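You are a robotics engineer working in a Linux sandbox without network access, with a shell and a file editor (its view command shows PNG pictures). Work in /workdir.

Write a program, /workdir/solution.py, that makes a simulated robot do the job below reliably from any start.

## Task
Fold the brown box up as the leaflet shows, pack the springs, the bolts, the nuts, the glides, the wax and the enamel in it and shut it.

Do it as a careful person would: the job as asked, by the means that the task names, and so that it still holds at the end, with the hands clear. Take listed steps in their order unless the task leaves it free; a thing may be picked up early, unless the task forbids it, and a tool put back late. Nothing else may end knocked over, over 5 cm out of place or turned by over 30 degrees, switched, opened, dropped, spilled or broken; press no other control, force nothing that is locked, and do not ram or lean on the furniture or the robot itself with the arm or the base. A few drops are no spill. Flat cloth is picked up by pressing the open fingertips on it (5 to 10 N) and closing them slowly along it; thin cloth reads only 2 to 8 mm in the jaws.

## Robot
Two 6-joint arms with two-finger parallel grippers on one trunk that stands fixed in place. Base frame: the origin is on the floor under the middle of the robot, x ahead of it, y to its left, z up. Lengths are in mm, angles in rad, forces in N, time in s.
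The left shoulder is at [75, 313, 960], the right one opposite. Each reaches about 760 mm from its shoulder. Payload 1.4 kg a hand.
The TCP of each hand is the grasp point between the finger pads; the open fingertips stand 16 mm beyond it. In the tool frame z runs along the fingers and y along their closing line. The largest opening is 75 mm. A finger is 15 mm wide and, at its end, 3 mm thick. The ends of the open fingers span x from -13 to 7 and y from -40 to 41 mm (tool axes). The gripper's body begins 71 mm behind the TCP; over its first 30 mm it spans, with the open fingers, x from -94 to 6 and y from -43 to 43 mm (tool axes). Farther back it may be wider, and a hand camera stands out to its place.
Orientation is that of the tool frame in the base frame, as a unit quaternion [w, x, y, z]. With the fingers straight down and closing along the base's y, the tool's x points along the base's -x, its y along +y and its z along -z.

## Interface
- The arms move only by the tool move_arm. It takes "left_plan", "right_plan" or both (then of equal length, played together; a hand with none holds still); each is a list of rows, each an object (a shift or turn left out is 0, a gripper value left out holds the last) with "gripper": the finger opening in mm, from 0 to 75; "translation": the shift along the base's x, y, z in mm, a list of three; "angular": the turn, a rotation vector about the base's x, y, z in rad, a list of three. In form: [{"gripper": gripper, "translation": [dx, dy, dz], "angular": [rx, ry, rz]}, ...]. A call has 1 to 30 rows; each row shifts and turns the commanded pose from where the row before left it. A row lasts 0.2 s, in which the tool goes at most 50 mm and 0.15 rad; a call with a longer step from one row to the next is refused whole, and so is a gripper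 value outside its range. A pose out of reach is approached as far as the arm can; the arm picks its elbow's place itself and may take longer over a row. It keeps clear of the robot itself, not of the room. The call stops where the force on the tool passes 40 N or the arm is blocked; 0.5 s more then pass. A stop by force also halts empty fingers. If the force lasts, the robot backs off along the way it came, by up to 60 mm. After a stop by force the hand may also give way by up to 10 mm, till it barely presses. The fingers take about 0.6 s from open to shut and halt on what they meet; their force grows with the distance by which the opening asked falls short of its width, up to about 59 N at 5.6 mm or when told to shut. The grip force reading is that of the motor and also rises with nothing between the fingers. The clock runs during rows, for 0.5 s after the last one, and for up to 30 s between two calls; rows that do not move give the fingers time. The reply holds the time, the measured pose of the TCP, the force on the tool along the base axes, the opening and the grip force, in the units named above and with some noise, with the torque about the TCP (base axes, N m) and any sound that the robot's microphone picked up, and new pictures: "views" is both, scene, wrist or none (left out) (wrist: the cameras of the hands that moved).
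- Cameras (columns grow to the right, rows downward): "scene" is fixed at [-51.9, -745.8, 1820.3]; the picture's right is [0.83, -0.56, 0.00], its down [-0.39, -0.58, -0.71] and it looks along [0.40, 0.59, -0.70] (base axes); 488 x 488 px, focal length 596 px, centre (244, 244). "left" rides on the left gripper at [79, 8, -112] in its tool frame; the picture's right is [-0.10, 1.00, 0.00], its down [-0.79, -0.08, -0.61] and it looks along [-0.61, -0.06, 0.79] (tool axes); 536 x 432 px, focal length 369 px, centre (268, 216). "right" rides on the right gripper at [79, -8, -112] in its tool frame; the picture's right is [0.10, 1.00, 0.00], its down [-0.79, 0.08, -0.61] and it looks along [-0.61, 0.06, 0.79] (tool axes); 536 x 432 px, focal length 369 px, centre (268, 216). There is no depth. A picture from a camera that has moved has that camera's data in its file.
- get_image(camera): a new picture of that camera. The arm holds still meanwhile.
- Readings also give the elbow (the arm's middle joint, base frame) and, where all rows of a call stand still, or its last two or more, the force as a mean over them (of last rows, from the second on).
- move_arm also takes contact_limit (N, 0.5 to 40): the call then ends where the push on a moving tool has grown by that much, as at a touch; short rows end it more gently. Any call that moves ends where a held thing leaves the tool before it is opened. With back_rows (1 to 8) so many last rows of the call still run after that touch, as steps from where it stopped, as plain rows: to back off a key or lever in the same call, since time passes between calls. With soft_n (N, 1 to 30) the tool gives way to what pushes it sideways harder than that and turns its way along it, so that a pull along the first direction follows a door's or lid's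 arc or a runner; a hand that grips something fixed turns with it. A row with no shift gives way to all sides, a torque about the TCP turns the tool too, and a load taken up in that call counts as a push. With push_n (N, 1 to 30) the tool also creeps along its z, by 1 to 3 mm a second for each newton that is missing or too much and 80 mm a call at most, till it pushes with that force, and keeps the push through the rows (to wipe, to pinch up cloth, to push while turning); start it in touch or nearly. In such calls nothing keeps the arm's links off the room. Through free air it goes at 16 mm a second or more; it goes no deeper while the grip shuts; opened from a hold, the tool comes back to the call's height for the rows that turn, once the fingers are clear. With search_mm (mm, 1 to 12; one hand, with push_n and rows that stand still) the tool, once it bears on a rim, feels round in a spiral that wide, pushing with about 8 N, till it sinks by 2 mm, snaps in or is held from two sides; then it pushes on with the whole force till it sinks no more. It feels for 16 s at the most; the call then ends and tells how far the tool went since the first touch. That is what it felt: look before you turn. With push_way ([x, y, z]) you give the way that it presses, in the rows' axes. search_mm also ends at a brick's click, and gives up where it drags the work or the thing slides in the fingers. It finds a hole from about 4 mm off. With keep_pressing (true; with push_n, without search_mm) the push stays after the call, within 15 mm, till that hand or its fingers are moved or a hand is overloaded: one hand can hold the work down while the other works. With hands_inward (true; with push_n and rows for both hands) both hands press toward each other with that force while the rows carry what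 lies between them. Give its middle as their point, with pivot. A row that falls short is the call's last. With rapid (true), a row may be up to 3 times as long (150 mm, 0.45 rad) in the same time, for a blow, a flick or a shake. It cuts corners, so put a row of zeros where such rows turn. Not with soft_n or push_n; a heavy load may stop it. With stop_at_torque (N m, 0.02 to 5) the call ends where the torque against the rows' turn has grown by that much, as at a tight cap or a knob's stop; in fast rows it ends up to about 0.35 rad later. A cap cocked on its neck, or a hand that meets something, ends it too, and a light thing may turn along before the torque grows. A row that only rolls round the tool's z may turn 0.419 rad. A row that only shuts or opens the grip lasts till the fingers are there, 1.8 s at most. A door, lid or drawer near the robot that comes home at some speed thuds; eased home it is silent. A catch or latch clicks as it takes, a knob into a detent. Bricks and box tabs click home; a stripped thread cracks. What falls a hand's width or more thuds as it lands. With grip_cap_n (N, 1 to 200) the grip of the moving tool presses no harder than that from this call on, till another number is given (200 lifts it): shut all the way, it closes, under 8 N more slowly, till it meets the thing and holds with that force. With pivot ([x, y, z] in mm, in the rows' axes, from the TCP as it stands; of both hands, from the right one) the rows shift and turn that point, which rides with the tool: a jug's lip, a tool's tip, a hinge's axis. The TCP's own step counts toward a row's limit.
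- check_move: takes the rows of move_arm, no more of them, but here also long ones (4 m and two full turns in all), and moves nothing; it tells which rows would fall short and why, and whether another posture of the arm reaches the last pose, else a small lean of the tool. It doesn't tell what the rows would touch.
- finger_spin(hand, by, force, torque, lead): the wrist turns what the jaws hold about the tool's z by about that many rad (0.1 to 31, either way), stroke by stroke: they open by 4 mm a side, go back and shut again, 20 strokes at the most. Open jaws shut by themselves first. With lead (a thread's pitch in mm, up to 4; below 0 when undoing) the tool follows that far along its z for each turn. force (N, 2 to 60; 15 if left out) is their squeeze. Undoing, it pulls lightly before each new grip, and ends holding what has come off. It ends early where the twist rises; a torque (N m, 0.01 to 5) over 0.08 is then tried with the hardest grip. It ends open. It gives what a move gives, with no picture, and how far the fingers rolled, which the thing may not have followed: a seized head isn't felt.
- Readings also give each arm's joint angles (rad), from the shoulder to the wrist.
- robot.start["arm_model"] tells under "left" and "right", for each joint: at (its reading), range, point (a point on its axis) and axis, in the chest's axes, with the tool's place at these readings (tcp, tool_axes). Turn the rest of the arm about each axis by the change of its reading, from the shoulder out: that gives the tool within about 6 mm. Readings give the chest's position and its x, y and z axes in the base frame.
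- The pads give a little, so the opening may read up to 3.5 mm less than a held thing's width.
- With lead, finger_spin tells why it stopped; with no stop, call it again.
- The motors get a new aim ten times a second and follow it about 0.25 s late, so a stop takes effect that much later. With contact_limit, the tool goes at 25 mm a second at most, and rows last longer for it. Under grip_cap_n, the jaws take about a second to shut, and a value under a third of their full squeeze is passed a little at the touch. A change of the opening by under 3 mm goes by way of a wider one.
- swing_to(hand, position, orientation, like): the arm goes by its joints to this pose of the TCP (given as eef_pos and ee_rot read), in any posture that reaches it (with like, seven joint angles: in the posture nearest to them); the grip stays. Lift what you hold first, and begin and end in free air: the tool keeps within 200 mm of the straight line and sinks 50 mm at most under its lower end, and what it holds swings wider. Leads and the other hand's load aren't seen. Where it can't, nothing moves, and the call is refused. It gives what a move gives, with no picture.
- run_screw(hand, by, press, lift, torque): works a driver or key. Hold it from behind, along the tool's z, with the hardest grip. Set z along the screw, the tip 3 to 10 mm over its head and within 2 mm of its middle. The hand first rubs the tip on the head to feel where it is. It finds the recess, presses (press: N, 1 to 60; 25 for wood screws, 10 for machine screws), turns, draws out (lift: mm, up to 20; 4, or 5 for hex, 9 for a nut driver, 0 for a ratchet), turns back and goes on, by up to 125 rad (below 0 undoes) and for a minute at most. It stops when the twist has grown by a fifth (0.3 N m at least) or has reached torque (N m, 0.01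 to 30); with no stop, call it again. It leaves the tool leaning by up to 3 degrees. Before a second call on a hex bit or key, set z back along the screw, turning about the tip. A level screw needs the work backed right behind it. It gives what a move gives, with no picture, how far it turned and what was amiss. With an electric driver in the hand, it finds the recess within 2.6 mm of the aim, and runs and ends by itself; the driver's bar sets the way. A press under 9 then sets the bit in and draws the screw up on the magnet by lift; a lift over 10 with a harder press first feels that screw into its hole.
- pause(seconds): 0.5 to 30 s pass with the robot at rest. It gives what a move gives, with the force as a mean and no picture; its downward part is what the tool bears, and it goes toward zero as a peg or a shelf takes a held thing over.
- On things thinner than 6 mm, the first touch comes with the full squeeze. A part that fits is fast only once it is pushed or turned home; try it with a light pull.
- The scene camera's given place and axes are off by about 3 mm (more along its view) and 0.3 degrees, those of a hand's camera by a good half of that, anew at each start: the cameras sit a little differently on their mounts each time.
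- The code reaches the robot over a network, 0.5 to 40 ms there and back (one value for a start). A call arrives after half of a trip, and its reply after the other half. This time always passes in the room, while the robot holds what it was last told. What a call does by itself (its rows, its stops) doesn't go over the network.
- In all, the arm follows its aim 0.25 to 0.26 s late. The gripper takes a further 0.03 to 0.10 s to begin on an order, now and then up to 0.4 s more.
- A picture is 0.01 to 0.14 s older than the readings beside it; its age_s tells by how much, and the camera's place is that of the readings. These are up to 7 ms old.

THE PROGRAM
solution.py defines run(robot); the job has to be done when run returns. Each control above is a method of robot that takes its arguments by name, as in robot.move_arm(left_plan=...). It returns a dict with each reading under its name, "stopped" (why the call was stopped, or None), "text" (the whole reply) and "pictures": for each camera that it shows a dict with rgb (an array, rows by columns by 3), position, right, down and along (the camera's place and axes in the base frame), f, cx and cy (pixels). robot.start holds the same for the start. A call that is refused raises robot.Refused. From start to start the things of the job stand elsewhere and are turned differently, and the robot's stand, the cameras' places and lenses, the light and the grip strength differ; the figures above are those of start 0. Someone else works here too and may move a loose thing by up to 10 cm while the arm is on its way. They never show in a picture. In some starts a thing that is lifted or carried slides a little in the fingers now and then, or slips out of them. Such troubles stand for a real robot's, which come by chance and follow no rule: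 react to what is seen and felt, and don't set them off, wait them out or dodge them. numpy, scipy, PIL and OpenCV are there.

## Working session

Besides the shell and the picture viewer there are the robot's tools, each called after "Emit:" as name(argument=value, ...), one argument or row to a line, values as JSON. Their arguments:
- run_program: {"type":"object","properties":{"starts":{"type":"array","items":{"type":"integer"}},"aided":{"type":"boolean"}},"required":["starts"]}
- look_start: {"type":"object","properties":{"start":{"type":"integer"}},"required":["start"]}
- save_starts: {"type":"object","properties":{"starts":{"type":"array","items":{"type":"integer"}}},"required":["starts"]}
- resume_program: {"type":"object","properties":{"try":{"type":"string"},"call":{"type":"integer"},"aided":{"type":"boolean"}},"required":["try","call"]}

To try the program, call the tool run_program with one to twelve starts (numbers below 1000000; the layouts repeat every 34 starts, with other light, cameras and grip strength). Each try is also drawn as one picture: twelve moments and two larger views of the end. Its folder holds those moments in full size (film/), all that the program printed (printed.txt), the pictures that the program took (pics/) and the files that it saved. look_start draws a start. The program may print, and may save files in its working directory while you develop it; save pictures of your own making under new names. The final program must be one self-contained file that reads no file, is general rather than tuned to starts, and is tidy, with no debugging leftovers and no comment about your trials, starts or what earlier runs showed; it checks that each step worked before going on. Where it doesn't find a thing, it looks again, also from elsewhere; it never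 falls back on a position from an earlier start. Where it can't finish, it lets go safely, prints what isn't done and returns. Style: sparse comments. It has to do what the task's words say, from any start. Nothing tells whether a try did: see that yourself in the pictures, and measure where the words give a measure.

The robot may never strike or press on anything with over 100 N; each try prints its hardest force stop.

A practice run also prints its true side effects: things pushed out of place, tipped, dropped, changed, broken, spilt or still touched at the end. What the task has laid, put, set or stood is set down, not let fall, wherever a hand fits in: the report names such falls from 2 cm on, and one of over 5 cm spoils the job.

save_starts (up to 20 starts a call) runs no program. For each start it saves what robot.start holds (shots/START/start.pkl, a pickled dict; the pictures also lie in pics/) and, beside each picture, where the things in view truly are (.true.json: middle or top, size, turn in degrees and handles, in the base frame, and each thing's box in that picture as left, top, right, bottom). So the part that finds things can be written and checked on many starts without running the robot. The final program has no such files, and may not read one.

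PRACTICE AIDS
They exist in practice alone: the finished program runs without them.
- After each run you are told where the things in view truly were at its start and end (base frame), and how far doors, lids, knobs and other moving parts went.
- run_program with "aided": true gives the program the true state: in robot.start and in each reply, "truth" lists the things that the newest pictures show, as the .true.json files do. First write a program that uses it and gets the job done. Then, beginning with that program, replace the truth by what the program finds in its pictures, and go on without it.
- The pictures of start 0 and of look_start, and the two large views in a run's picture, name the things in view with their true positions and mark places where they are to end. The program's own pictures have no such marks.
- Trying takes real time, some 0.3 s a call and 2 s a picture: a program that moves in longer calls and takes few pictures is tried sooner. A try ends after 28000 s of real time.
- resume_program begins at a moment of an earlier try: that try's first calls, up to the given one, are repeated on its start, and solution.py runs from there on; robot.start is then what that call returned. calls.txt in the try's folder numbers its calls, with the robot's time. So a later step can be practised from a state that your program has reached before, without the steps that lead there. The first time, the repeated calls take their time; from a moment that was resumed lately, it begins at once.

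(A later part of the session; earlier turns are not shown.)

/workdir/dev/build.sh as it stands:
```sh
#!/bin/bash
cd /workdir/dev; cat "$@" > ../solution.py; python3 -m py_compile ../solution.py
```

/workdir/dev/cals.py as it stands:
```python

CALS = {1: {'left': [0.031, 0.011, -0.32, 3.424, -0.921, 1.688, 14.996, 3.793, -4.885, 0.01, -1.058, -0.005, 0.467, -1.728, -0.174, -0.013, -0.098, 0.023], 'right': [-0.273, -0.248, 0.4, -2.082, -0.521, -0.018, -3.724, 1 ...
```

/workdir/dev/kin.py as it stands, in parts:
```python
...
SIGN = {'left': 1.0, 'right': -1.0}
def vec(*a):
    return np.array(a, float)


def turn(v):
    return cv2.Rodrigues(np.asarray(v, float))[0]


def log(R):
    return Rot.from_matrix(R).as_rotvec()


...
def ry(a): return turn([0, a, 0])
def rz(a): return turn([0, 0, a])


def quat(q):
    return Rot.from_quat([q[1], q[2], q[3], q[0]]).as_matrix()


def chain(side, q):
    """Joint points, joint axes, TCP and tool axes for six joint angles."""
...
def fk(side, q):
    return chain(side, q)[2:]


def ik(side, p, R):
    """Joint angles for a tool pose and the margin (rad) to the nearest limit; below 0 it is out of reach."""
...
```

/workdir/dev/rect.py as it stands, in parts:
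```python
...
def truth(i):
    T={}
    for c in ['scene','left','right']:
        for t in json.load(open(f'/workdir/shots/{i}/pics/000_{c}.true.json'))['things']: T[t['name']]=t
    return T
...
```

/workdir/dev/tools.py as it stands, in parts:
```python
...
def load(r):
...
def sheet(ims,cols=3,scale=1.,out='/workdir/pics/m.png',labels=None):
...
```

View /workdir/pics/m.png

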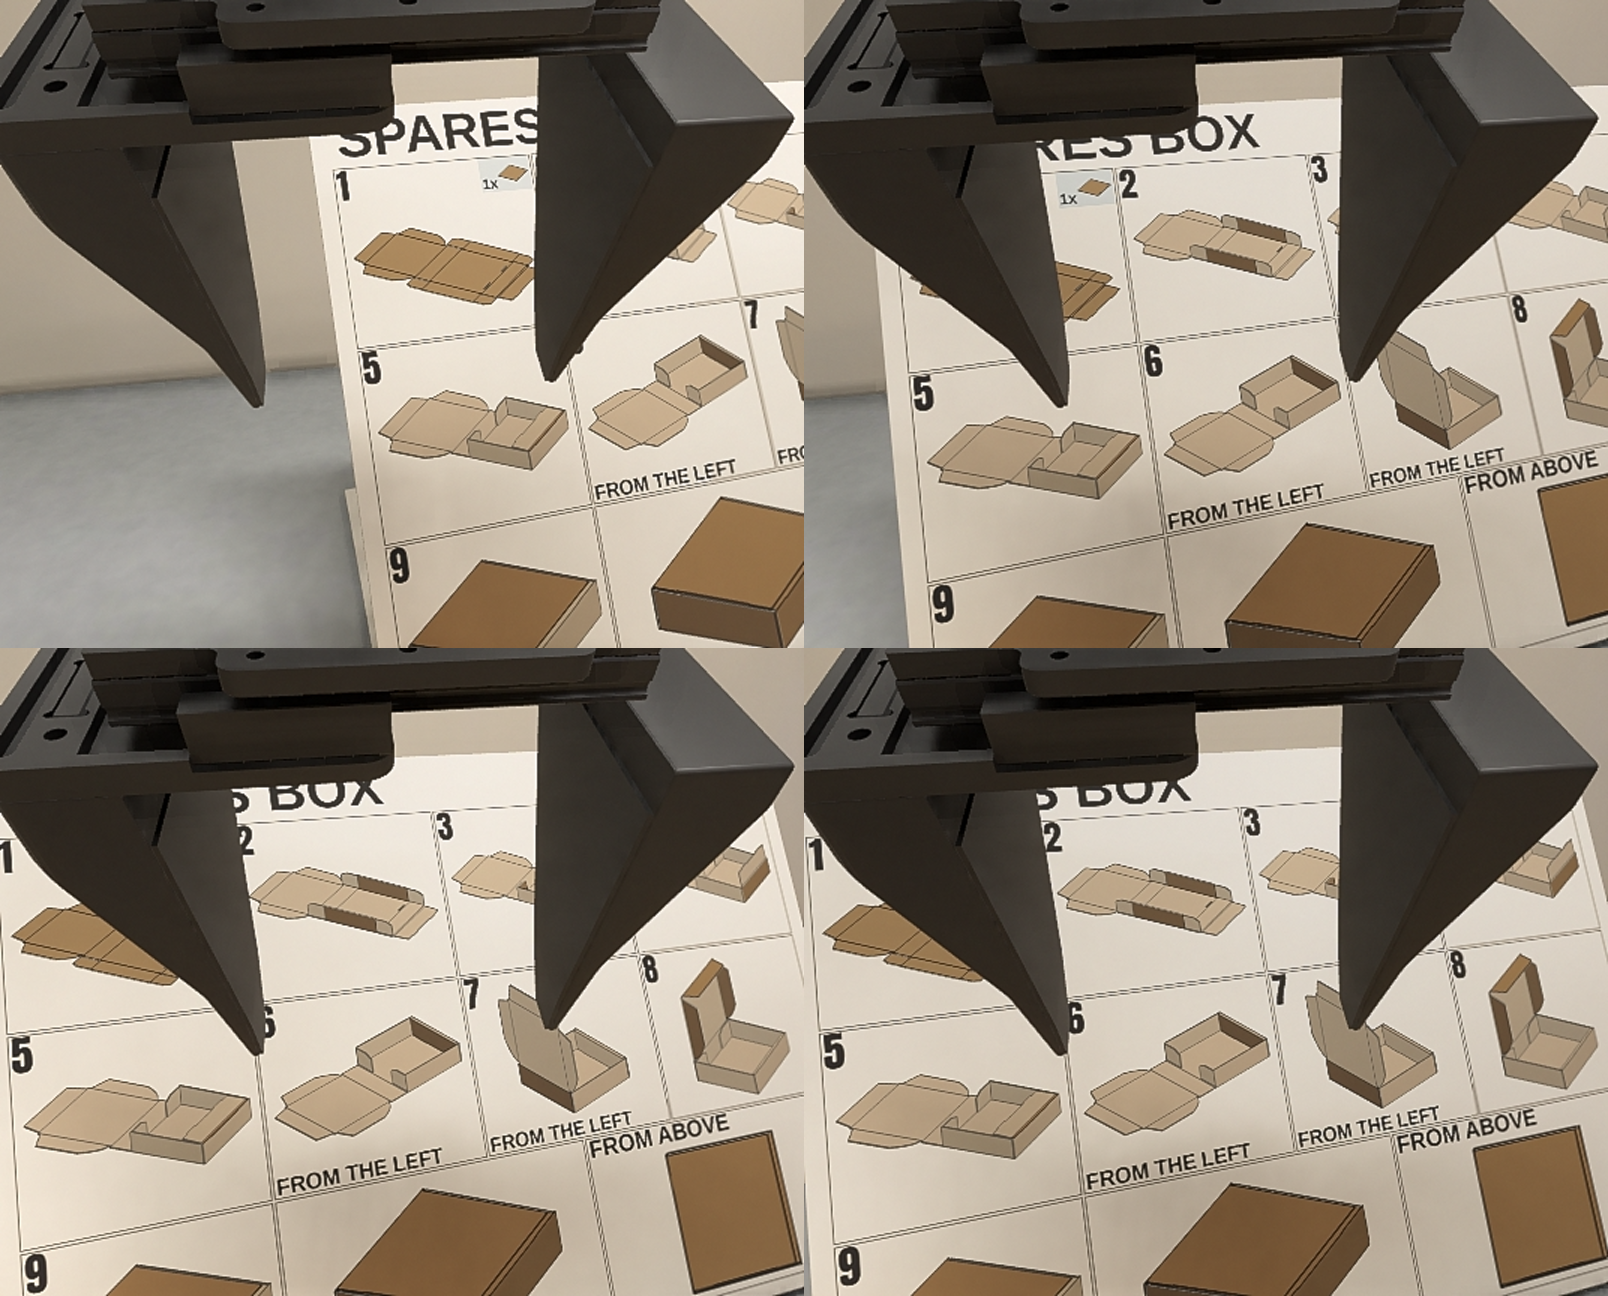

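```bash
cd /workdir/dev; cat > t6.py <<'E'
from tools import *
from kin import *
np.set_printoptions(precision=2,suppress=True,linewidth=200)
rows=[]
for r in sys.argv[1:]:
    L=load(r);o=L[0][3]
    cmd={s:(vec(*o[s+'_eef_pos']),quat(o[s+'_ee_rot'])) for s in SIGN}
    for n,name,kw,o in L[1:]:
        if name!='move_arm': continue
        for s in SIGN:
            p,R=cmd[s]
            for row in kw.get(s+'_plan',[]):
                p=p+vec(*row.get('translation',(0,0,0)));R=turn(row.get('angular',(0,0,0)))@R
            if o['stopped'] or any('out of reach' in k for k in o):
                if s+'_plan' in kw: p,R=vec(*o[s+'_eef_pos']),quat(o[s+'_ee_rot'])
            cmd[s]=(p,R)
            if s+'_joint angles' not in o: continue
            q=np.delete(o[s+'_joint angles'],2);qc=ik(s,p,R)[0]
            pts,ax,tcp,_=chain(s,q)
            F=vec(*o[s+'_contact_force']);M=vec(*o[s+'_moment'])
            tau=-((np.cross(tcp-pts,F)/1000+M)*ax).sum(1)
            print(r,n,s[0],'dq',np.degrees(qc-q),'tau',tau,'F',F)
            rows.append((qc-q,tau))
D=np.array([a for a,b in rows]);T=np.array([b for a,b in rows])
for j in range(6):
    A=np.c_[D[:,j],np.ones(len(D))];k=np.linalg.lstsq(A,T[:,j],rcond=None)[0];print(j,k,np.std(A@k-T[:,j]))
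E
python3 t6.py 009 010
```

```text
009 1 l dq [-0.1  -0.12  0.53 -0.69  0.12 -0.64] tau [ 0.11  0.36  0.32 -0.04 -0.04 -0.03] F [0.3 0.1 1.5]
009 1 r dq [-0.01  0.34 -0.32 -0.27 -0.57 -0.1 ] tau [-0.04 -0.4  -1.23 -0.96 -0.03 -0.03] F [-3.1 -2.3  0. ]
009 2 l dq [-0.09  0.07  0.28 -0.53  0.53 -0.83] tau [ 0.14  0.42  0.13 -0.12 -0.05 -0.03] F [0.  0.5 1.8]
009 2 r dq [ 0.17  0.16  0.18 -0.72 -0.11  0.65] tau [ 0.23  0.54  0.17 -0.09 -0.11  0.05] F [ 0.  -0.8  1.6]
009 3 l dq [-0.13  0.25  0.02 -0.35  0.51 -0.58] tau [-0.23  0.47  0.4   0.07  0.13 -0.04] F [-0.4 -0.8  1.5]
009 3 r dq [ 0.02  0.16 -0.12 -0.41 -0.03  0.55] tau [ 0.08 -0.22 -1.22 -0.92 -0.02  0.05] F [-2.8 -2.8  1.3]
009 4 l dq [-0.13  0.25  0.02 -0.35  0.51 -0.58] tau [-0.13  0.11  0.02 -0.07  0.08 -0.06] F [-0.5 -0.3  0.6]
009 4 r dq [-0.01  0.15 -0.14 -0.13 -0.08  0.36] tau [-0.17 -0.07 -0.96 -0.78  0.07 -0.03] F [-2.7 -1.8  1.4]
009 5 l dq [-0.13  0.25  0.02 -0.35  0.51 -0.58] tau [-0.03  0.09 -0.02 -0.09  0.06 -0.04] F [-0.3  0.   0.6]
009 5 r dq [ 0.06  0.05  0.13 -0.23 -0.09  0.37] tau [ 0.17  0.71  0.5   0.11 -0.06  0.08] F [ 0.6 -0.2  1.6]
009 6 l dq [-0.13  0.25  0.02 -0.35  0.51 -0.58] tau [-0.05 -0.02 -0.07 -0.05  0.09 -0.07] F [-0.4 -0.1  0.1]
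009 6 r dq [ 0.07  1.51  0.51  0.98  0.89 -0.13] tau [ 0.58  9.4   4.6  -0.    0.2  -0.07] F [-1.1 -2.7 24.4]
009 7 l dq [-0.23  0.14 -0.08 -0.25  0.32 -0.52] tau [-0.03  0.9   0.53 -0.08 -0.01 -0.02] F [-0.1 -0.2  3.5]
009 7 r dq [ 0.07  1.51  0.51  0.98  1.   -0.13] tau [ 0.3   9.7   4.92  0.14  0.31 -0.1 ] F [-1.1 -1.8 24.9]
009 8 l dq [-0.09 -0.01 -0.42 -4.57  3.83 -1.93] tau [-0.97 -1.28 -3.3  -1.97  0.74 -0.41] F [-8.6  3.2  0.9]
009 8 r dq [-0.05  1.51  0.45  1.38  1.   -0.13] tau [ 0.03  9.91  5.25  0.35  0.48 -0.17] F [-1.  -0.8 25. ]
009 9 l dq [ 0.02 -0.12 -0.61 -4.21  3.97 -1.47] tau [-1.11 -1.12 -0.94 -0.24  0.86 -0.17] F [-3.3 -1.9 -3.2]
009 9 r dq [ 0.07  1.51  0.45  1.61  1.   -0.13] tau [ 0.19  9.44  4.7   0.12  0.36 -0.14] F [-1.6 -1.8 24.2]
009 10 l dq [ 0.02 -0.46 -0.43 -4.05  3.74 -1.42] tau [-0.85 -1.72 -2.32 -1.    0.76 -0.25] F [-5.2  0.9 -3.3]
009 10 r dq [ 0.07  1.51  0.45  1.61  1.   -0.13] tau [ 0.27  9.42  4.98  0.35  0.35 -0.11] F [-0.6 -1.3 23.7]
009 11 l dq [ 0.01 -0.39 -0.42 -4.12  3.57 -1.31] tau [-0.8  -1.62 -1.84 -0.63  0.75 -0.22] F [-4.1  0.1 -4. ]
009 11 r dq [ 0.07  1.51  0.45  1.72  1.   -0.13] tau [ 0.37  9.26  4.62  0.14  0.32 -0.07] F [-1.2 -2.2 23.7]
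009 12 l dq [ 0.01 -0.49 -0.48 -3.97  3.22 -1.31] tau [-0.38 -2.21 -2.74 -1.07  0.58 -0.24] F [-4.4  2.1 -4.9]
009 12 r dq [ 0.07  1.51  0.45  1.72  1.   -0.13] tau [ 0.66  9.35  4.87  0.3   0.24 -0.09] F [-0.3 -2.2 23.6]
009 13 l dq [ 0.12 -0.24 -0.2  -0.43  0.76 -0.23] tau [ 0.04 -0.41 -0.15  0.02  0.11 -0.05] F [ 0.3 -0.3 -1.4]
009 13 r dq [ 0.07  1.51  0.51  1.78  1.   -0.13] tau [ 0.12  9.33  4.44 -0.03  0.42 -0.09] F [-2.2 -2.3 24.2]
009 14 l dq [ 0.01 -0.25 -0.08  0.29 -0.28  0.59] tau [-0.07 -0.35 -0.2   0.03  0.02  0.05] F [ 0.  -0.1 -1.3]
009 14 r dq [ 0.07  1.51  0.51  1.78  1.   -0.13] tau [ 0.18  9.54  4.96  0.29  0.33 -0.08] F [-1.  -1.4 24.1]
009 15 l dq [-0.11  0.37 -0.2  -0.25 -0.49  0.4 ] tau [ 0.14  0.59  0.26 -0.1  -0.23  0.04] F [0.2 0.5 2.4]
009 15 r dq [ 0.07  1.51  0.51  1.78  1.12 -0.13] tau [ 0.48  9.86  5.29  0.45  0.25 -0.08] F [-0.2 -1.6 24.6]
009 16 l dq [-0.14  0.11 -0.3  -4.    3.26 -1.82] tau [-1.15 -0.67 -2.35 -1.5   0.73 -0.37] F [-7.7  1.6  1.7]
009 16 r dq [ 0.07  1.39  0.74  1.72  1.12 -0.13] tau [ 0.23  8.91  4.05 -0.15  0.32 -0.06] F [-2.5 -2.9 23.3]
009 17 l dq [ 0.02 -0.18 -0.32 -3.52  3.45 -1.7 ] tau [-1.4  -1.48 -2.31 -1.07  0.95 -0.33] F [-6.9  0.  -2.3]
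009 17 r dq [ 0.07  1.22  1.03  1.38  1.12 -0.13] tau [-0.04  9.21  4.66  0.18  0.43 -0.13] F [-1.6 -1.2 23.4]
009 18 l dq [ 0.18 -0.25  0.04  0.41 -0.4   0.76] tau [-0.11 -0.07  0.83  0.73  0.07  0.09] F [ 1.9 -2.1 -2.1]
009 18 r dq [ 0.07  1.22  1.03  1.38  1.17 -0.13] tau [ 0.42  9.48  5.14  0.5   0.28 -0.05] F [-0.1 -1.4 23.4]
009 19 l dq [-0.11  0.37 -0.2  -0.02 -0.6   0.51] tau [ 0.22  0.53  0.29 -0.06 -0.24  0.03] F [0.5 0.5 2.1]
009 19 r dq [ 0.07  1.22  1.03  1.38  1.17 -0.13] tau [ 0.28  8.66  4.15 -0.03  0.29 -0.01] F [-1.6 -2.4 22.4]
009 20 l dq [-0.13  0.01 -0.48 -5.21  4.06 -1.87] tau [-1.14 -0.15 -1.39 -1.09  0.7  -0.23] F [-5.8  0.2  2.5]
009 20 r dq [ 0.12  1.22  1.03  1.72  1.17 -0.13] tau [ 0.39  8.93  4.86  0.49  0.3  -0.07] F [-0.1 -1.3 22. ]
009 21 l dq [-0.14 -0.28 -0.61 -4.73  4.08 -1.8 ] tau [-1.29 -1.33 -1.5  -0.59  0.99 -0.22] F [-4.7 -1.3 -3. ]
009 21 r dq [ 0.12  1.22  1.03  1.78  1.17 -0.13] tau [ 0.32  8.96  4.56  0.24  0.33 -0.12] F [-1.1 -1.8 22.6]
009 22 l dq [ 0.29 -0.25 -0.08  0.52 -0.28  0.59] tau [-0.08  0.27  1.32  0.91 -0.04  0.16] F [ 2.7 -2.6 -1.3]
009 22 r dq [ 0.12  1.22  1.03  1.78  1.17 -0.13] tau [ 0.1   9.25  4.9   0.4   0.37 -0.08] F [-0.9 -1.1 23. ]
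010 1 l dq [ 0.15  0.18 -0.   -0.14  0.28 -0.39] tau [ 0.23  0.07 -0.41 -0.45 -0.11 -0.01] F [-0.7  1.6  0.9]
010 1 r dq [ 0.07  0.58 -0.5  -0.23 -0.36 -0.48] tau [-0.1  -0.38 -1.21 -0.98 -0.   -0.07] F [-3.5 -2.   0.1]
010 2 l dq [ 0.02  0.06  0.03 -0.23  0.56 -0.71] tau [ 0.09  0.43  0.08 -0.16 -0.02 -0.04] F [-0.2  0.5  1.8]
010 2 r dq [ 0.15  0.5  -0.65 -0.37  0.58  0.42] tau [-0.   -0.67 -1.8  -1.49  0.04  0.02] F [-4.9 -4.3  1.1]
010 3 l dq [-0.01  0.14 -0.18 -0.13  0.55 -0.46] tau [-0.14  0.25 -0.25 -0.32  0.1  -0.08] F [-1.3  0.6  1.6]
010 3 r dq [ 0.15  0.65 -0.83  0.28  0.58  0.42] tau [-0.02 -0.6  -1.71 -1.42  0.07  0.04] F [-4.9 -4.3  1.1]
010 4 l dq [-0.01  0.14 -0.18 -0.13  0.55 -0.46] tau [-0.09 -0.11 -0.56 -0.42  0.08 -0.1 ] F [-1.4  0.9  0.7]
010 4 r dq [ 0.14  0.42 -0.47 -0.18  0.58  0.42] tau [ 0.25  2.1   1.88  0.9  -0.01  0.03] F [2.9 1.8 2.9]
010 5 l dq [-0.01  0.03 -0.18 -0.13  0.55 -0.46] tau [ 0.04 -0.14 -0.55 -0.38  0.03 -0.07] F [-1.   1.1  0.5]
010 5 r dq [ 0.09  2.17  0.63  2.4   1.69 -0.25] tau [ 0.8  13.59  6.42  0.32  0.37 -0.04] F [-3.2 -4.8 28. ]
010 6 l dq [-0.17  0.15 -0.08 -0.24  0.17 -0.35] tau [-0.    1.    0.64 -0.05  0.05 -0.05] F [ 0.1 -0.4  3.5]
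010 6 r dq [ 0.09  2.17  0.63  2.4   1.69 -0.25] tau [ 1.02 13.1   6.42  0.54  0.3  -0.05] F [-2.1 -4.3 26.6]
010 7 l dq [-0.34  0.05 -0.84 -6.27  5.49 -2.67] tau [-1.55 -1.87 -4.3  -2.56  1.06 -0.51] F [-11.2   4.4   0.4]
010 7 r dq [ 0.09  2.17  0.63  2.86  1.46 -0.36] tau [ 0.49 12.96  6.41  0.59  0.47 -0.1 ] F [-2.4 -3.3 26.2]
010 8 l dq [-0.1  -0.41 -0.71 -6.    5.86 -2.53] tau [-1.79 -1.96 -3.41 -1.76  1.29 -0.49] F [-9.7  1.8 -2. ]
010 8 r dq [ 0.09  2.17  0.63  3.26  1.4  -0.36] tau [ 0.99 12.41  6.01  0.48  0.26 -0.03] F [-2.3 -4.4 25.2]
010 9 l dq [-0.08 -0.44 -0.79 -5.8   5.56 -2.22] tau [-1.46 -1.15 -0.87 -0.19  1.01 -0.21] F [-3.9 -2.4 -3.2]
010 9 r dq [ 0.09  2.05  0.63  3.61  1.17 -0.36] tau [ 0.93 12.5   6.33  0.77  0.26 -0.06] F [-1.5 -3.5 24.9]
010 10 l dq [-0.15 -0.54 -0.61 -4.31  4.03 -1.38] tau [-1.3  -2.01 -2.07 -0.66  0.98 -0.27] F [-5.2 -0.4 -4.9]
010 10 r dq [ 0.15  1.88  1.26  3.09  1.17 -0.25] tau [ 0.94 13.04  6.68  0.86  0.28 -0.05] F [-1.3 -3.4 25.8]
010 11 l dq [-0.02 -0.1  -0.54  0.56  0.09 -0.05] tau [-0.17 -0.55  0.04  0.29  0.19 -0.02] F [ 0.5 -1.2 -2.4]
010 11 r dq [ 0.15  1.88  1.26  3.09  1.29 -0.25] tau [ 0.86 12.63  6.53  0.89  0.28 -0.06] F [-1.1 -3.  24.9]
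010 12 l dq [ 0.06 -0.1  -0.52  0.72 -0.25  0.76] tau [ 0.02  0.31  1.36  0.97 -0.05  0.13] F [ 2.8 -2.8 -1. ]
010 12 r dq [ 0.15  1.88  1.26  3.09  1.29 -0.25] tau [ 0.62 12.47  6.24  0.68  0.33 -0.05] F [-2.1 -3.3 24.9]
0 [182.67  -0.11] 0.524009162900748
1 [361.1   -0.18] 1.3367122585596476
2 [277.39   0.96] 1.4469613130689682
3 [12.91 -0.1 ] 0.4794957252081207
4 [11.97  0.02] 0.10059867239195959
5 [ 8.49 -0.02] 0.055870960005092694
```

```bash
cd /workdir/dev; cat > rig2.py <<'E'


FLEX = vec(0, 0.03, 0.11, 0.33, 0.53, 0)
PLAY = vec(0, 0.11, 0.15, 0.14, 0.12, 0)
MASSES = vec(1.2, 1.0, 0.45, 0.4, 0.7) * 9.81e-3
STIFF = vec(200, 330, 300, 12, 12, 9)
FRICTION = vec(.5, 1.2, 1.2, .12, .12, .1)
TIP = vec(0, 0, 16)


def true_pose(side, q, x, load=0):
    pts, axes, p, R = chain(side, q)
    cs = np.array([(pts[1] + pts[2]) / 2, (pts[2] + pts[3]) / 2, (pts[3] + pts[4]) / 2, pts[4] + R[:, 2] * 20, pts[4] + R @ vec(5, 0, 70)])
    t = np.zeros(6)
    for j in range(1, 6):
        d = MASSES[j - 1:] @ (cs[j - 1:] - pts[j])
        t[j] = d[0] * axes[j][1] - d[1] * axes[j][0]
    t = t - load
    p, R = fk(side, q + np.radians(x[:6] + FLEX * t + PLAY * np.tanh(t / .05)))
    B = turn(np.radians(x[9:12]))
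    o = vec(60, 300 * SIGN[side], 920)
    return B @ (p - o) + o + x[6:9], B @ R


def aim(z, x):
    z = vec(*z) / np.linalg.norm(z)
    x = vec(*x) - z * (z @ x)
    x /= np.linalg.norm(x)
    return np.array([x, np.cross(z, x), z]).T


class Way:
    """A hand's goal: the tool point `at` lies at p, with axes R, and pushes with `force`."""
    def __init__(self, p, R, grip=None, force=None, at=TIP):
        self.p, self.R, self.grip, self.at = vec(*p), R, grip, vec(*at)
        self.force = None if force is None else vec(*force)

    def but(self, **kw):
        return Way(**{**dict(p=self.p, R=self.R, grip=self.grip, force=self.force, at=self.at), **kw})

    def by(self, *d):
        return self.but(p=self.p + d)


class Rig:
    def __init__(self, robot):
        self.robot = robot
        self.last = robot.start
        self.cal = {s: np.zeros(18) for s in SIGN}
        self.o, self.F = vec(0, 0, 0), np.eye(3)
        self.cmd = {s: self.read(s) for s in SIGN}
        self.goal = {}
        self.bias = {s: np.zeros(3) for s in SIGN}

    def read(self, s):
        return vec(*self.last[s + '_eef_pos']), quat(self.last[s + '_ee_rot'])

    def q(self, s):
        return np.delete(self.last[s + '_joint angles'], 2)

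    def strain(self, s):
        return STIFF * (ik(s, *self.cmd[s])[0] - ik(s, *self.read(s))[0])

    def pose(self, s, at=TIP, loaded=False):
        q = self.q(s)
        p, R = true_pose(s, q, self.cal[s], self.strain(s) if loaded else 0)
        p0, R0 = fk(s, q)
        p1, R1 = self.read(s)
        return self.F.T @ (p + R @ at - self.o), self.F.T @ R

    def push(self, s, at=TIP):
        """The force that the tool exerts, from how far the joints trail their aims."""
        pts, axes, p, R = chain(s, self.q(s))
        J = np.cross(axes, p + R @ at - pts) / 1000
        return self.F.T @ np.linalg.lstsq(J / FRICTION[:, None], self.strain(s) / FRICTION, rcond=None)[0]

    def force(self, s):
        return self.F.T @ vec(*self.last.get(s + '_mean force', self.last[s + '_contact_force']))

    def to_read(self, s, w):
        R = self.F @ w.R
        p = self.F @ (w.p + self.bias[s]) + self.o - R @ w.at
        pr, Rr, tau = p.copy(), R, np.zeros(6)
        for _ in range(3):
            q, m = ik(s, pr, Rr)
            pts, axes, p0, R0 = chain(s, q)
            if w.force is not None:
                tau = (np.cross(p0 + R0 @ w.at - pts, self.F @ w.force) * axes).sum(1) / 1000
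            pt, Rt = true_pose(s, q, self.cal[s], tau)
            pr, Rr = p - (pt - p0), R0 @ Rt.T @ R
        p1, R1 = fk(s, q + tau / STIFF)
        return pr + p1 - p0, R1 @ R0.T @ Rr, m

    def go(self, left=None, right=None, step=35, rot=.12, rest=1, views='none', **kw):
        goals = {s: g if isinstance(g, list) else [g] for s, g in (('left', left), ('right', right)) if g is not None}
        plans = {s: [] for s in goals}
        for k in range(max(len(g) for g in goals.values())):
            seg = {}
            for s, g in goals.items():
                w = g[min(k, len(g) - 1)]
                p, R, m = self.to_read(s, w)
                if m < 0: print('  REACH', s, w.p, np.degrees(ik(s, p, R)[0]), round(m, 2))
                seg[s] = (p - self.cmd[s][0], log(R @ self.cmd[s][1].T), w.grip)
                self.cmd[s] = (p, R)
                self.goal[s] = w
            n = int(max(1, *[np.ceil(max(np.linalg.norm(d) / step, np.linalg.norm(a) / rot)) for d, a, _ in seg.values()]))
            for s, (d, a, g) in seg.items():
                row = {'translation': (d / n).tolist(), 'angular': (a / n).tolist()}
                if g is not None: row['gripper'] = float(g)
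                plans[s] += [row] * n
        for s in plans: plans[s] += [{}] * rest
        n = len(next(iter(plans.values())))
        for i in range(0, n, 30):
            self.last = self.robot.move_arm(**{s + '_plan': p[i:i + 30] for s, p in plans.items()}, views=views if i + 30 >= n else 'none', **kw)
            short = [k for k in self.last if 'out of reach' in k]
            if self.last['stopped'] or short:
                print('  STOP', self.last['stopped'], [(k, self.last[k]) for k in short])
                for s in plans: self.cmd[s] = self.read(s)
                break
        return self.last

    def settle(self, *sides, n=3, tol=.8):
        for _ in range(n):
            err = {s: self.goal[s].p - self.pose(s, self.goal[s].at)[0] for s in sides}
            todo = {s: self.goal[s] for s, e in err.items() if abs(e).max() > tol}
            if not todo: break
            for s in todo: self.bias[s] = np.clip(self.bias[s] + err[s] * .9, -8, 8)
            self.go(**todo, rest=1)

    def show(self, label, s):
        g = self.goal[s]
        p, R = self.pose(s, g.at, True)
        print(f'{self.robot.n} {label} {s[0]} at', p, 'err', p - g.p, np.degrees(log(R @ g.R.T)), 'push', self.push(s, g.at), 'F', -self.force(s), 'g', self.last[s + '_grip_width'], self.last[s + '_finger_force'])


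def dev_rig(robot, start):
    rig = Rig(robot)
    rig.cal = {s: vec(*CALS[start][s]) for s in SIGN}
    rig.o = vec(*{1: (410, 52), 11: (360, 102)}[start], 751)
    return rig


def angles(robot, *names):
    T = {t['name'].replace('brown box ', ''): t for t in robot.last_truth}
    b = T.get('brown box')
    return (f"box {b['centre']} y{b['yaw']} t{b['tilt']} " if b else '') + ' '.join(f"{n}={t['now']:.0f}" for n, t in T.items() if 'now' in t and (abs(t['now']) > 0.6 or n in names))


def box_frame(rig):
    b = rig.robot.truth['brown box']
    rig.o = vec(*b['centre'][:2], 751)
    rig.F = rz(np.radians(b['yaw'] + 180))
E
cat > exp2.py <<'E'


def run(robot):
    rig = dev_rig(robot, 1)
    R0 = aim((0, 0, -1), (0, 1, 0))
    sd = np.sign(R0[0, 1])
    G, Y, P = 74, 20, 22
    A = vec(0, sd * G / 2, 16)
    xa = -154.7 - 3 + G
    rig.go(left=Way((xa, Y, 100), aim((0, 0, -1), (-1, 1, 0)), G, at=A))
    r0 = -np.arctan(3 / G)
    rig.go(left=Way((xa, Y, 8), ry(r0) @ R0, G, at=A)); rig.settle('left'); rig.show('above', 'left')
    w = Way((xa, Y, 3), ry(r0 - .01) @ R0, G, at=A)
    rig.go(left=[w, w.but(force=(0, 0, -P))], step=3, rest=1); rig.show('press', 'left')
    w = w.but(force=(0, 0, -P), grip=0)
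    rig.go(left=w, rest=4, grip_cap_n=12, views='wrist'); rig.show('squeeze', 'left'); print('   ', angles(robot))
    for a in (3, 8, 15, 25, 35):
        rig.go(left=w.but(R=ry(np.radians(a)) @ R0), rot=.03, step=5, rest=1, views='wrist'); rig.show(f'roll {a}', 'left'); print('   ', angles(robot))
    rig.go(left=w.but(R=ry(np.radians(a)) @ R0, grip=75), rest=3, views='wrist'); rig.show('open', 'left'); print('   ', angles(robot))
    rig.go(left=Way((xa, Y, 80), ry(np.radians(10)) @ R0, 75, at=A), step=10, views='both'); print('   ', angles(robot))
E
./build.sh kin.py cals.py rig2.py exp2.py harness.py
```

```text
(no output)
```

Emit:
run_program(
  starts=[1],
  aided=true,
)

```text
start 1: the program ran to its end; ended at 30 s after 12 calls; force stops 0; side effects: none; picture: runs/011_start1/film.png
truly, at the start (base frame, mm): brown box middle [410.0, 52.0, 752.0], turned -180.0 degrees; springs middle [481.0, 409.0, 758.0], turned 53.0 degrees; brown box inside top [410.0, 50.0, 754.0], turned -180.0 degrees; bolts middle [496.0, 303.0, 761.0], turned -168.0 degrees; nuts middle [306.0, 376.0, 760.0], turned -105.0 degrees; glides middle [439.0, -501.0, 750.0], turned 39.0 degrees; wax middle [327.0, -497.0, 749.0], turned 58.0 degrees; enamel middle [229.0, -350.0, 756.0], turned 42.0 degrees; brown box right side middle [282.0, 52.0, 752.0], turned to 0.0 degrees (shut 90.0, open 0.0); brown box right front ear middle [282.0, 174.0, 752.0], turned to -0.0 degrees (shut 90.0, open 0.0); brown box right back ear middle [282.0, -71.0, 752.0], turned to 0.0 degrees (shut 90.0, open 0.0); brown box front wall middle [410.0, 175.0, 752.0], turned to -0.0 degrees (shut 90.0, open 0.0); brown box lid flap middle [410.0, -303.0, 752.0], turned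 to 0.0 degrees (shut 90.0, open 0.0); brown box wall top middle [410.0, 205.0, 752.0], turned to 0.0 degrees (shut 90.0, open 0.0); brown box inner wall middle [410.0, 234.0, 752.0], turned to 0.0 degrees (shut 90.0, open 0.0); packing board middle [410.0, -30.0, 745.0], turned -90.0 degrees
truly, at the end (base frame, mm): brown box middle [412.0, 48.0, 752.0], turned 180.0 degrees; springs middle [481.0, 409.0, 758.0], turned 53.0 degrees; brown box inside top [412.0, 46.0, 754.0], turned 180.0 degrees; bolts middle [496.0, 303.0, 761.0], turned -168.0 degrees; nuts middle [306.0, 376.0, 760.0], turned -105.0 degrees; glides middle [439.0, -501.0, 750.0], turned 39.0 degrees; wax middle [327.0, -497.0, 749.0], turned 58.0 degrees; enamel middle [229.0, -350.0, 756.0], turned 42.0 degrees; brown box right side middle [285.0, 48.0, 758.0], turned to 11.6 degrees (shut 90.0, open 0.0); brown box right back ear middle [284.0, -74.0, 758.0], turned to 0.1 degrees (shut 90.0, open 0.0); brown box front wall middle [412.0, 171.0, 752.0], turned to 0.0 degrees (shut 90.0, open 0.0); packing board middle [410.0, -30.0, 745.0], turned -90.0 degrees; brown box wall top middle [413.0, 201.0, 752.0], turned to -0.0 degrees (shut 90.0, open 0.0); brown box back wall middle [412.0, -75.0, 752.0], turned to 0.0 degrees (shut 90.0, open 0.0); brown box inner wall middle [413.0, 231.0, 752.0], turned to -0.0 degrees (shut 90.0, open 0.0); brown box left side middle [540.0, 48.0, 753.0], turned to 0.0 degrees (shut 90.0, open 0.0)
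truly, parts that move: brown box right side turns from 90 (shut) to 0 (open) degrees: 0 at the start, 0 to 22.5 on the way, 11.6 at the end; brown box right front ear turns from 90 (shut) to 0 (open) degrees: -0 at the start, -0 to -0 on the way, 0 at the end; brown box right back ear turns from 90 (shut) to 0 (open) degrees: 0 at the start, 0 to 0.1 on the way, 0.1 at the end; brown box front wall turns from 90 (shut) to 0 (open) degrees: -0 at the start, -0 to 0.1 on the way, 0 at the end; brown box lid flap turns from 90 (shut) to 0 (open) degrees: 0 at the start, 0 to 0 on the way, 0 at the end; brown box wall top turns from 90 (shut) to 0 (open) degrees: 0 at the start, 0 to 0 on the way, -0 at the end; brown box inner wall turns from 90 (shut) to 0 (open) degrees: 0 at the start, 0 to 0 on the way, -0 at the end; brown box back wall turns from 90 (shut) to 0 (open) degrees: -0 at the start, -0 to 0.1 on the way, 0 at the end
3 above l at [-84.7  19.9   7.8] err [-1.  -0.1 -0.2] [-0.4  0.5  0.5] push [ 1.1  0.4 -2.3] F [ 0.3  0.3 -1.2] g 74.9 0.0
4 press l at [-82.8  17.    2.8] err [ 0.9 -3.  -0.2] [-0.7  0.3  0.3] push [  0.9   0.4 -23.9] F [ -3.4   3.6 -27.9] g 74.8 0.1
5 squeeze l at [-82.3  18.2   2.2] err [ 1.4 -1.8 -0.8] [-0.5  0.3  0.3] push [  0.5   0.3 -23. ] F [ -0.9   1.  -26.4] g 69.7 8.4
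    box [408.0, 52.0, 752.0] y-180.0 t0 
6 roll 3 l at [-82.1  21.4   3.1] err [1.6 1.4 0.1] [ 0.2 -0.9  0.4] push [  0.7   0.6 -25.8] F [  0.6   2.6 -26.8] g 69.1 14.0
    box [408.0, 52.0, 752.0] y-180.0 t0 right side=6
7 roll 8 l at [-82.   22.1   1.9] err [ 1.7  2.1 -1.1] [ 0.5 -0.7  0.4] push [  0.3   0.5 -25. ] F [  1.9   1.5 -24.5] g 68.5 11.4
    box [408.0, 52.0, 752.0] y-180.0 t0 right side=13
8 roll 15 l at [-80.9  21.1   2.4] err [ 2.8  1.1 -0.6] [ 0.3 -0.6  0.3] push [ -0.2   0.2 -23.4] F [  1.6   1.6 -25.7] g 67.9 7.4
    box [408.0, 52.0, 752.0] y-180.0 t0 right side=22
9 roll 25 l at [-76.   20.5  -1.8] err [ 7.7  0.5 -4.8] [-0.1 -1.4 -0.5] push [ -0.4  -0.8 -18.4] F [ -2.6  -0.1 -14.3] g 46.6 0.0
    box [407.0, 52.0, 752.0] y-180.0 t0 right side=12
10 roll 35 l at [-62.8  16.3 -14.7] err [ 20.9  -3.7 -17.7] [-1.7 -4.6 -2.1] push [  0.   -1.5 -11.3] F [ -4.8  -0.  -13.4] g 0.0 20.8
    box [403.0, 51.0, 752.0] y-179.0 t0 right side=12
11 open l at [-94.1  19.7   4.5] err [-10.4  -0.3   1.5] [-0.3  2.7  0.4] push [  2.1   0.5 -20.3] F [  1.5   0.6 -21.4] g 73.5 0.1
    box [403.0, 51.0, 752.0] y-179.0 t0 right side=12
    box [412.0, 48.0, 752.0] y180.0 t0 right side=12
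```

```bash
cd /workdir/dev; python3 - <<'E'
from tools import *
L=load('011')
S=[(n,p['rgb'][::-1,::-1][60:330,60:480]) for n,_,_,o in L[1:] for c,p in o.get('pictures',{}).items() if c=='left' and n<=10]
sheet([i for _,i in S],2,1.7,labels=[l for l,_ in S])
E
```

```text
(no output)
```

View /workdir/pics/m.png

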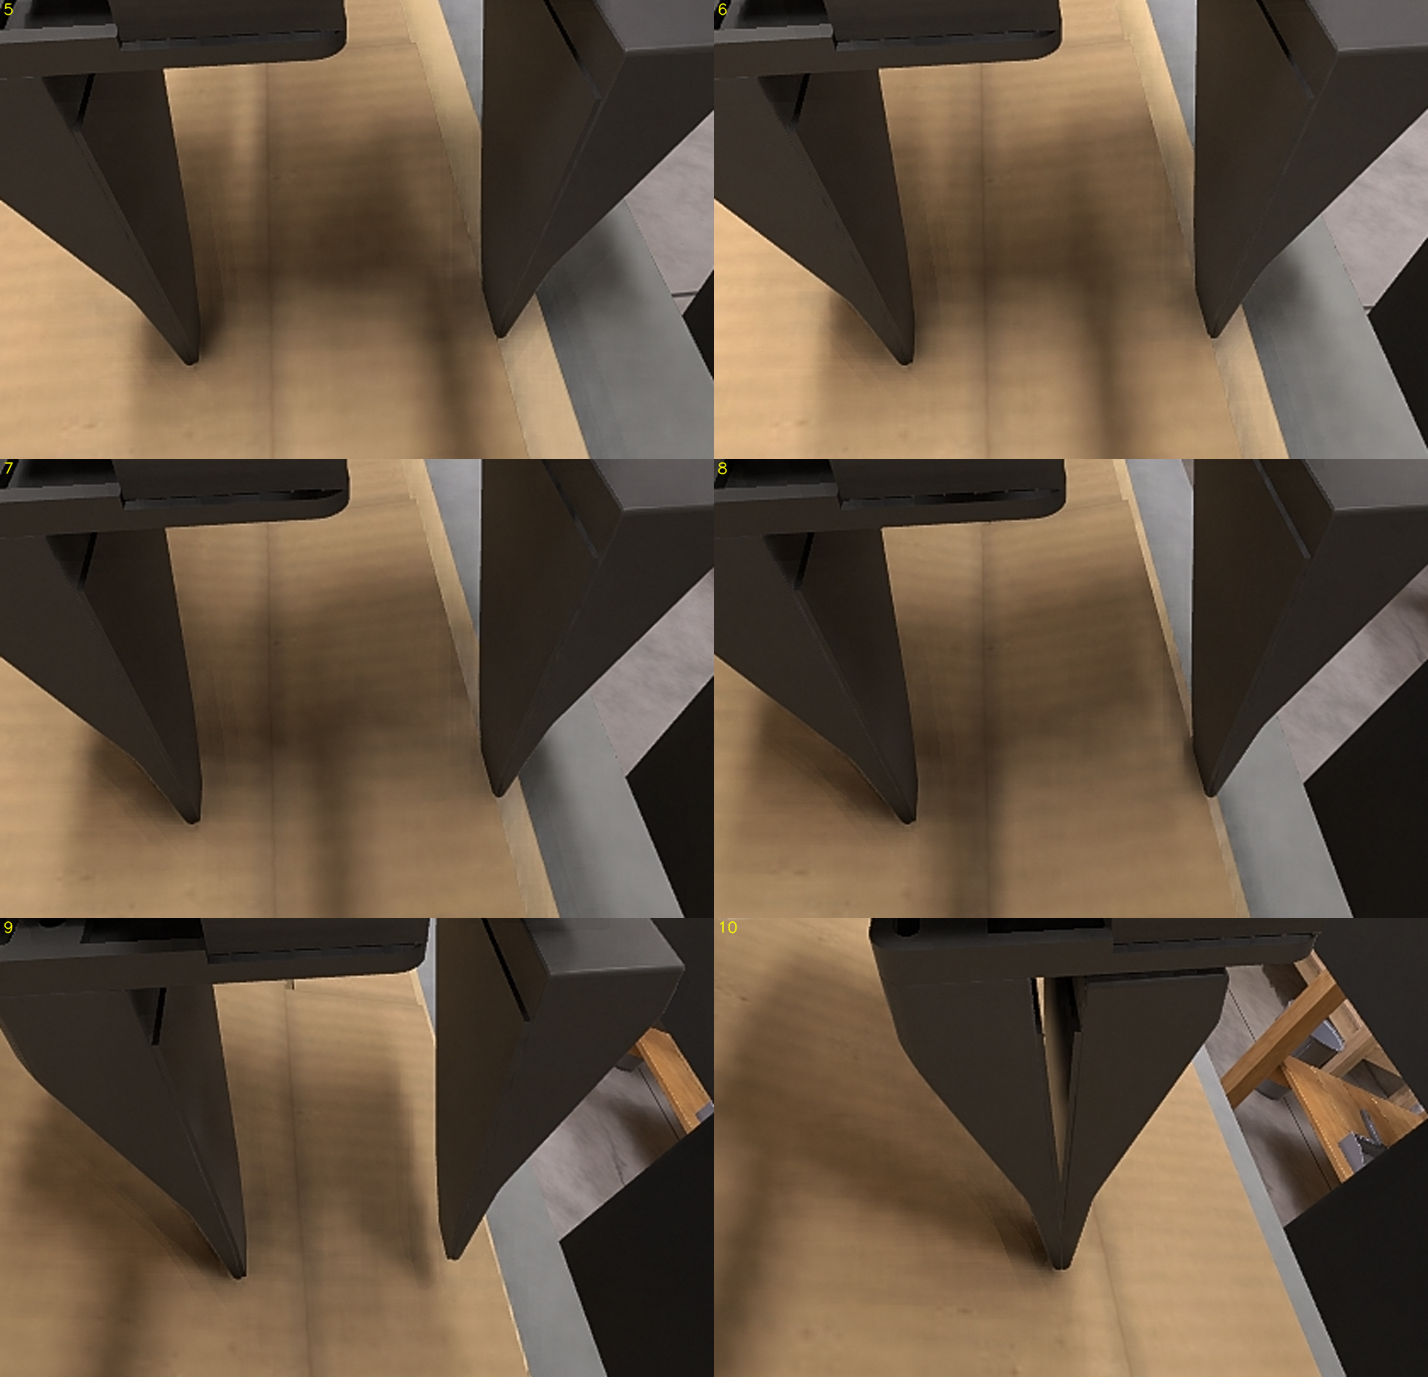

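```bash
cd /workdir/dev
cat > fold1.py <<'E'


UP = vec(0, 0, 1)


def strut(a, L, h, roll):
    """Opening and flap angle while the flap's edge sticks to the outer finger, h above its tip."""
    c, s = np.cos(roll), np.sin(roll)
    b = vec(-a - h * s, h * c + 3)
    e = vec(c, s)
    d = -(b @ e) + np.sqrt(max((b @ e) ** 2 - b @ b + L * L, 0))
    p = b + d * e
    return d, np.arctan2(p[1], p[0])


def raise_flap(rig, s, hinge, u, L, R0, final, P=22, N=15):
    robot = rig.robot
    G = 74.5
    a = G - 3 - L
    axis = np.cross(u, UP)
    sd = -np.sign(R0[:, 1] @ u)
    A = vec(*hinge, 3) - a * u

    def way(roll, d, grip=None, force=(0, 0, -P), dz=0):
        return Way(A + dz * UP, turn(axis * np.radians(roll)) @ R0, d if grip is None else grip, force, (0, sd * d / 2, 16))
    r0 = -2.9
    rig.go(**{s: way(0, G, force=None, dz=75)})
    rig.go(**{s: way(r0, G, force=None, dz=6)}); rig.settle(s)
    rig.go(**{s: [way(r0, G, force=None), way(r0, G)]}, step=4, rest=0)
    d0 = a + L
    rig.go(**{s: way(r0, d0, d0 - 8)}, rest=4, grip_cap_n=N); rig.show('squeeze', s)
    rig.go(**{s: way(16, d0 - 2, d0 - 8)}, rot=.09, rest=1, views='wrist'); rig.show('pass 1', s); print('   ', angles(robot))
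    rig.go(**{s: [way(16, G), way(0, G)]}, rest=1, views='wrist'); print('   ', angles(robot))
    h = L * np.sin(np.radians(12)) - 3
    rig.go(**{s: way(0, d0 - 1, d0 - 8)}, rest=3)
    W = [way(r, d, d - 8) for r in (10, 18, 26) for d in [strut(a, L, h, np.radians(r))[0]]]
    rig.go(**{s: W}, rest=1, views='wrist'); rig.show('pass 2', s); print('   ', angles(robot), strut(a, L, h, np.radians(26)))
    rig.go(**{s: [way(26, 72), way(0, 72)]}, rest=1, views='wrist'); print('   ', angles(robot))
    for r, d in ((0, 58), (6, 50), (10, 42), (12, 34), (12, 26), (final - 90, a + 1.5)):
        rig.go(**{s: way(r, d, d - 3)}, rest=2, views='wrist'); rig.show(f'close {r} {d}', s); print('   ', angles(robot))
    rig.go(**{s: [way(final - 90, a + 12), way(0, a + 20), way(0, a + 20, force=None), way(0, a + 20, force=None, dz=75)]}, step=20, rest=1, views='wrist'); print('   ', angles(robot))
E
cat > exp3.py <<'E'


def run(robot):
    rig = dev_rig(robot, 1)
    rig.go(left=Way((-80, 30, 110), aim((0, 0, -1), (-1, 1, 0)), 75))
    raise_flap(rig, 'left', (-101.6, 30), vec(-1, 0, 0), 53.1, aim((0, 0, -1), (0, 1, 0)), 102)
    box_frame(rig)
    rig.go(left=Way((0, 60, 110), aim((0, 0, -1), (-1, 0, 0)), 75))
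    raise_flap(rig, 'left', (101.6, 60), vec(1, 0, 0), 53.1, aim((0, -.3, -1), (0, -1, 0)), 102)
E
./build.sh kin.py cals.py rig2.py fold1.py exp3.py harness.py
```

```text
(no output)
```

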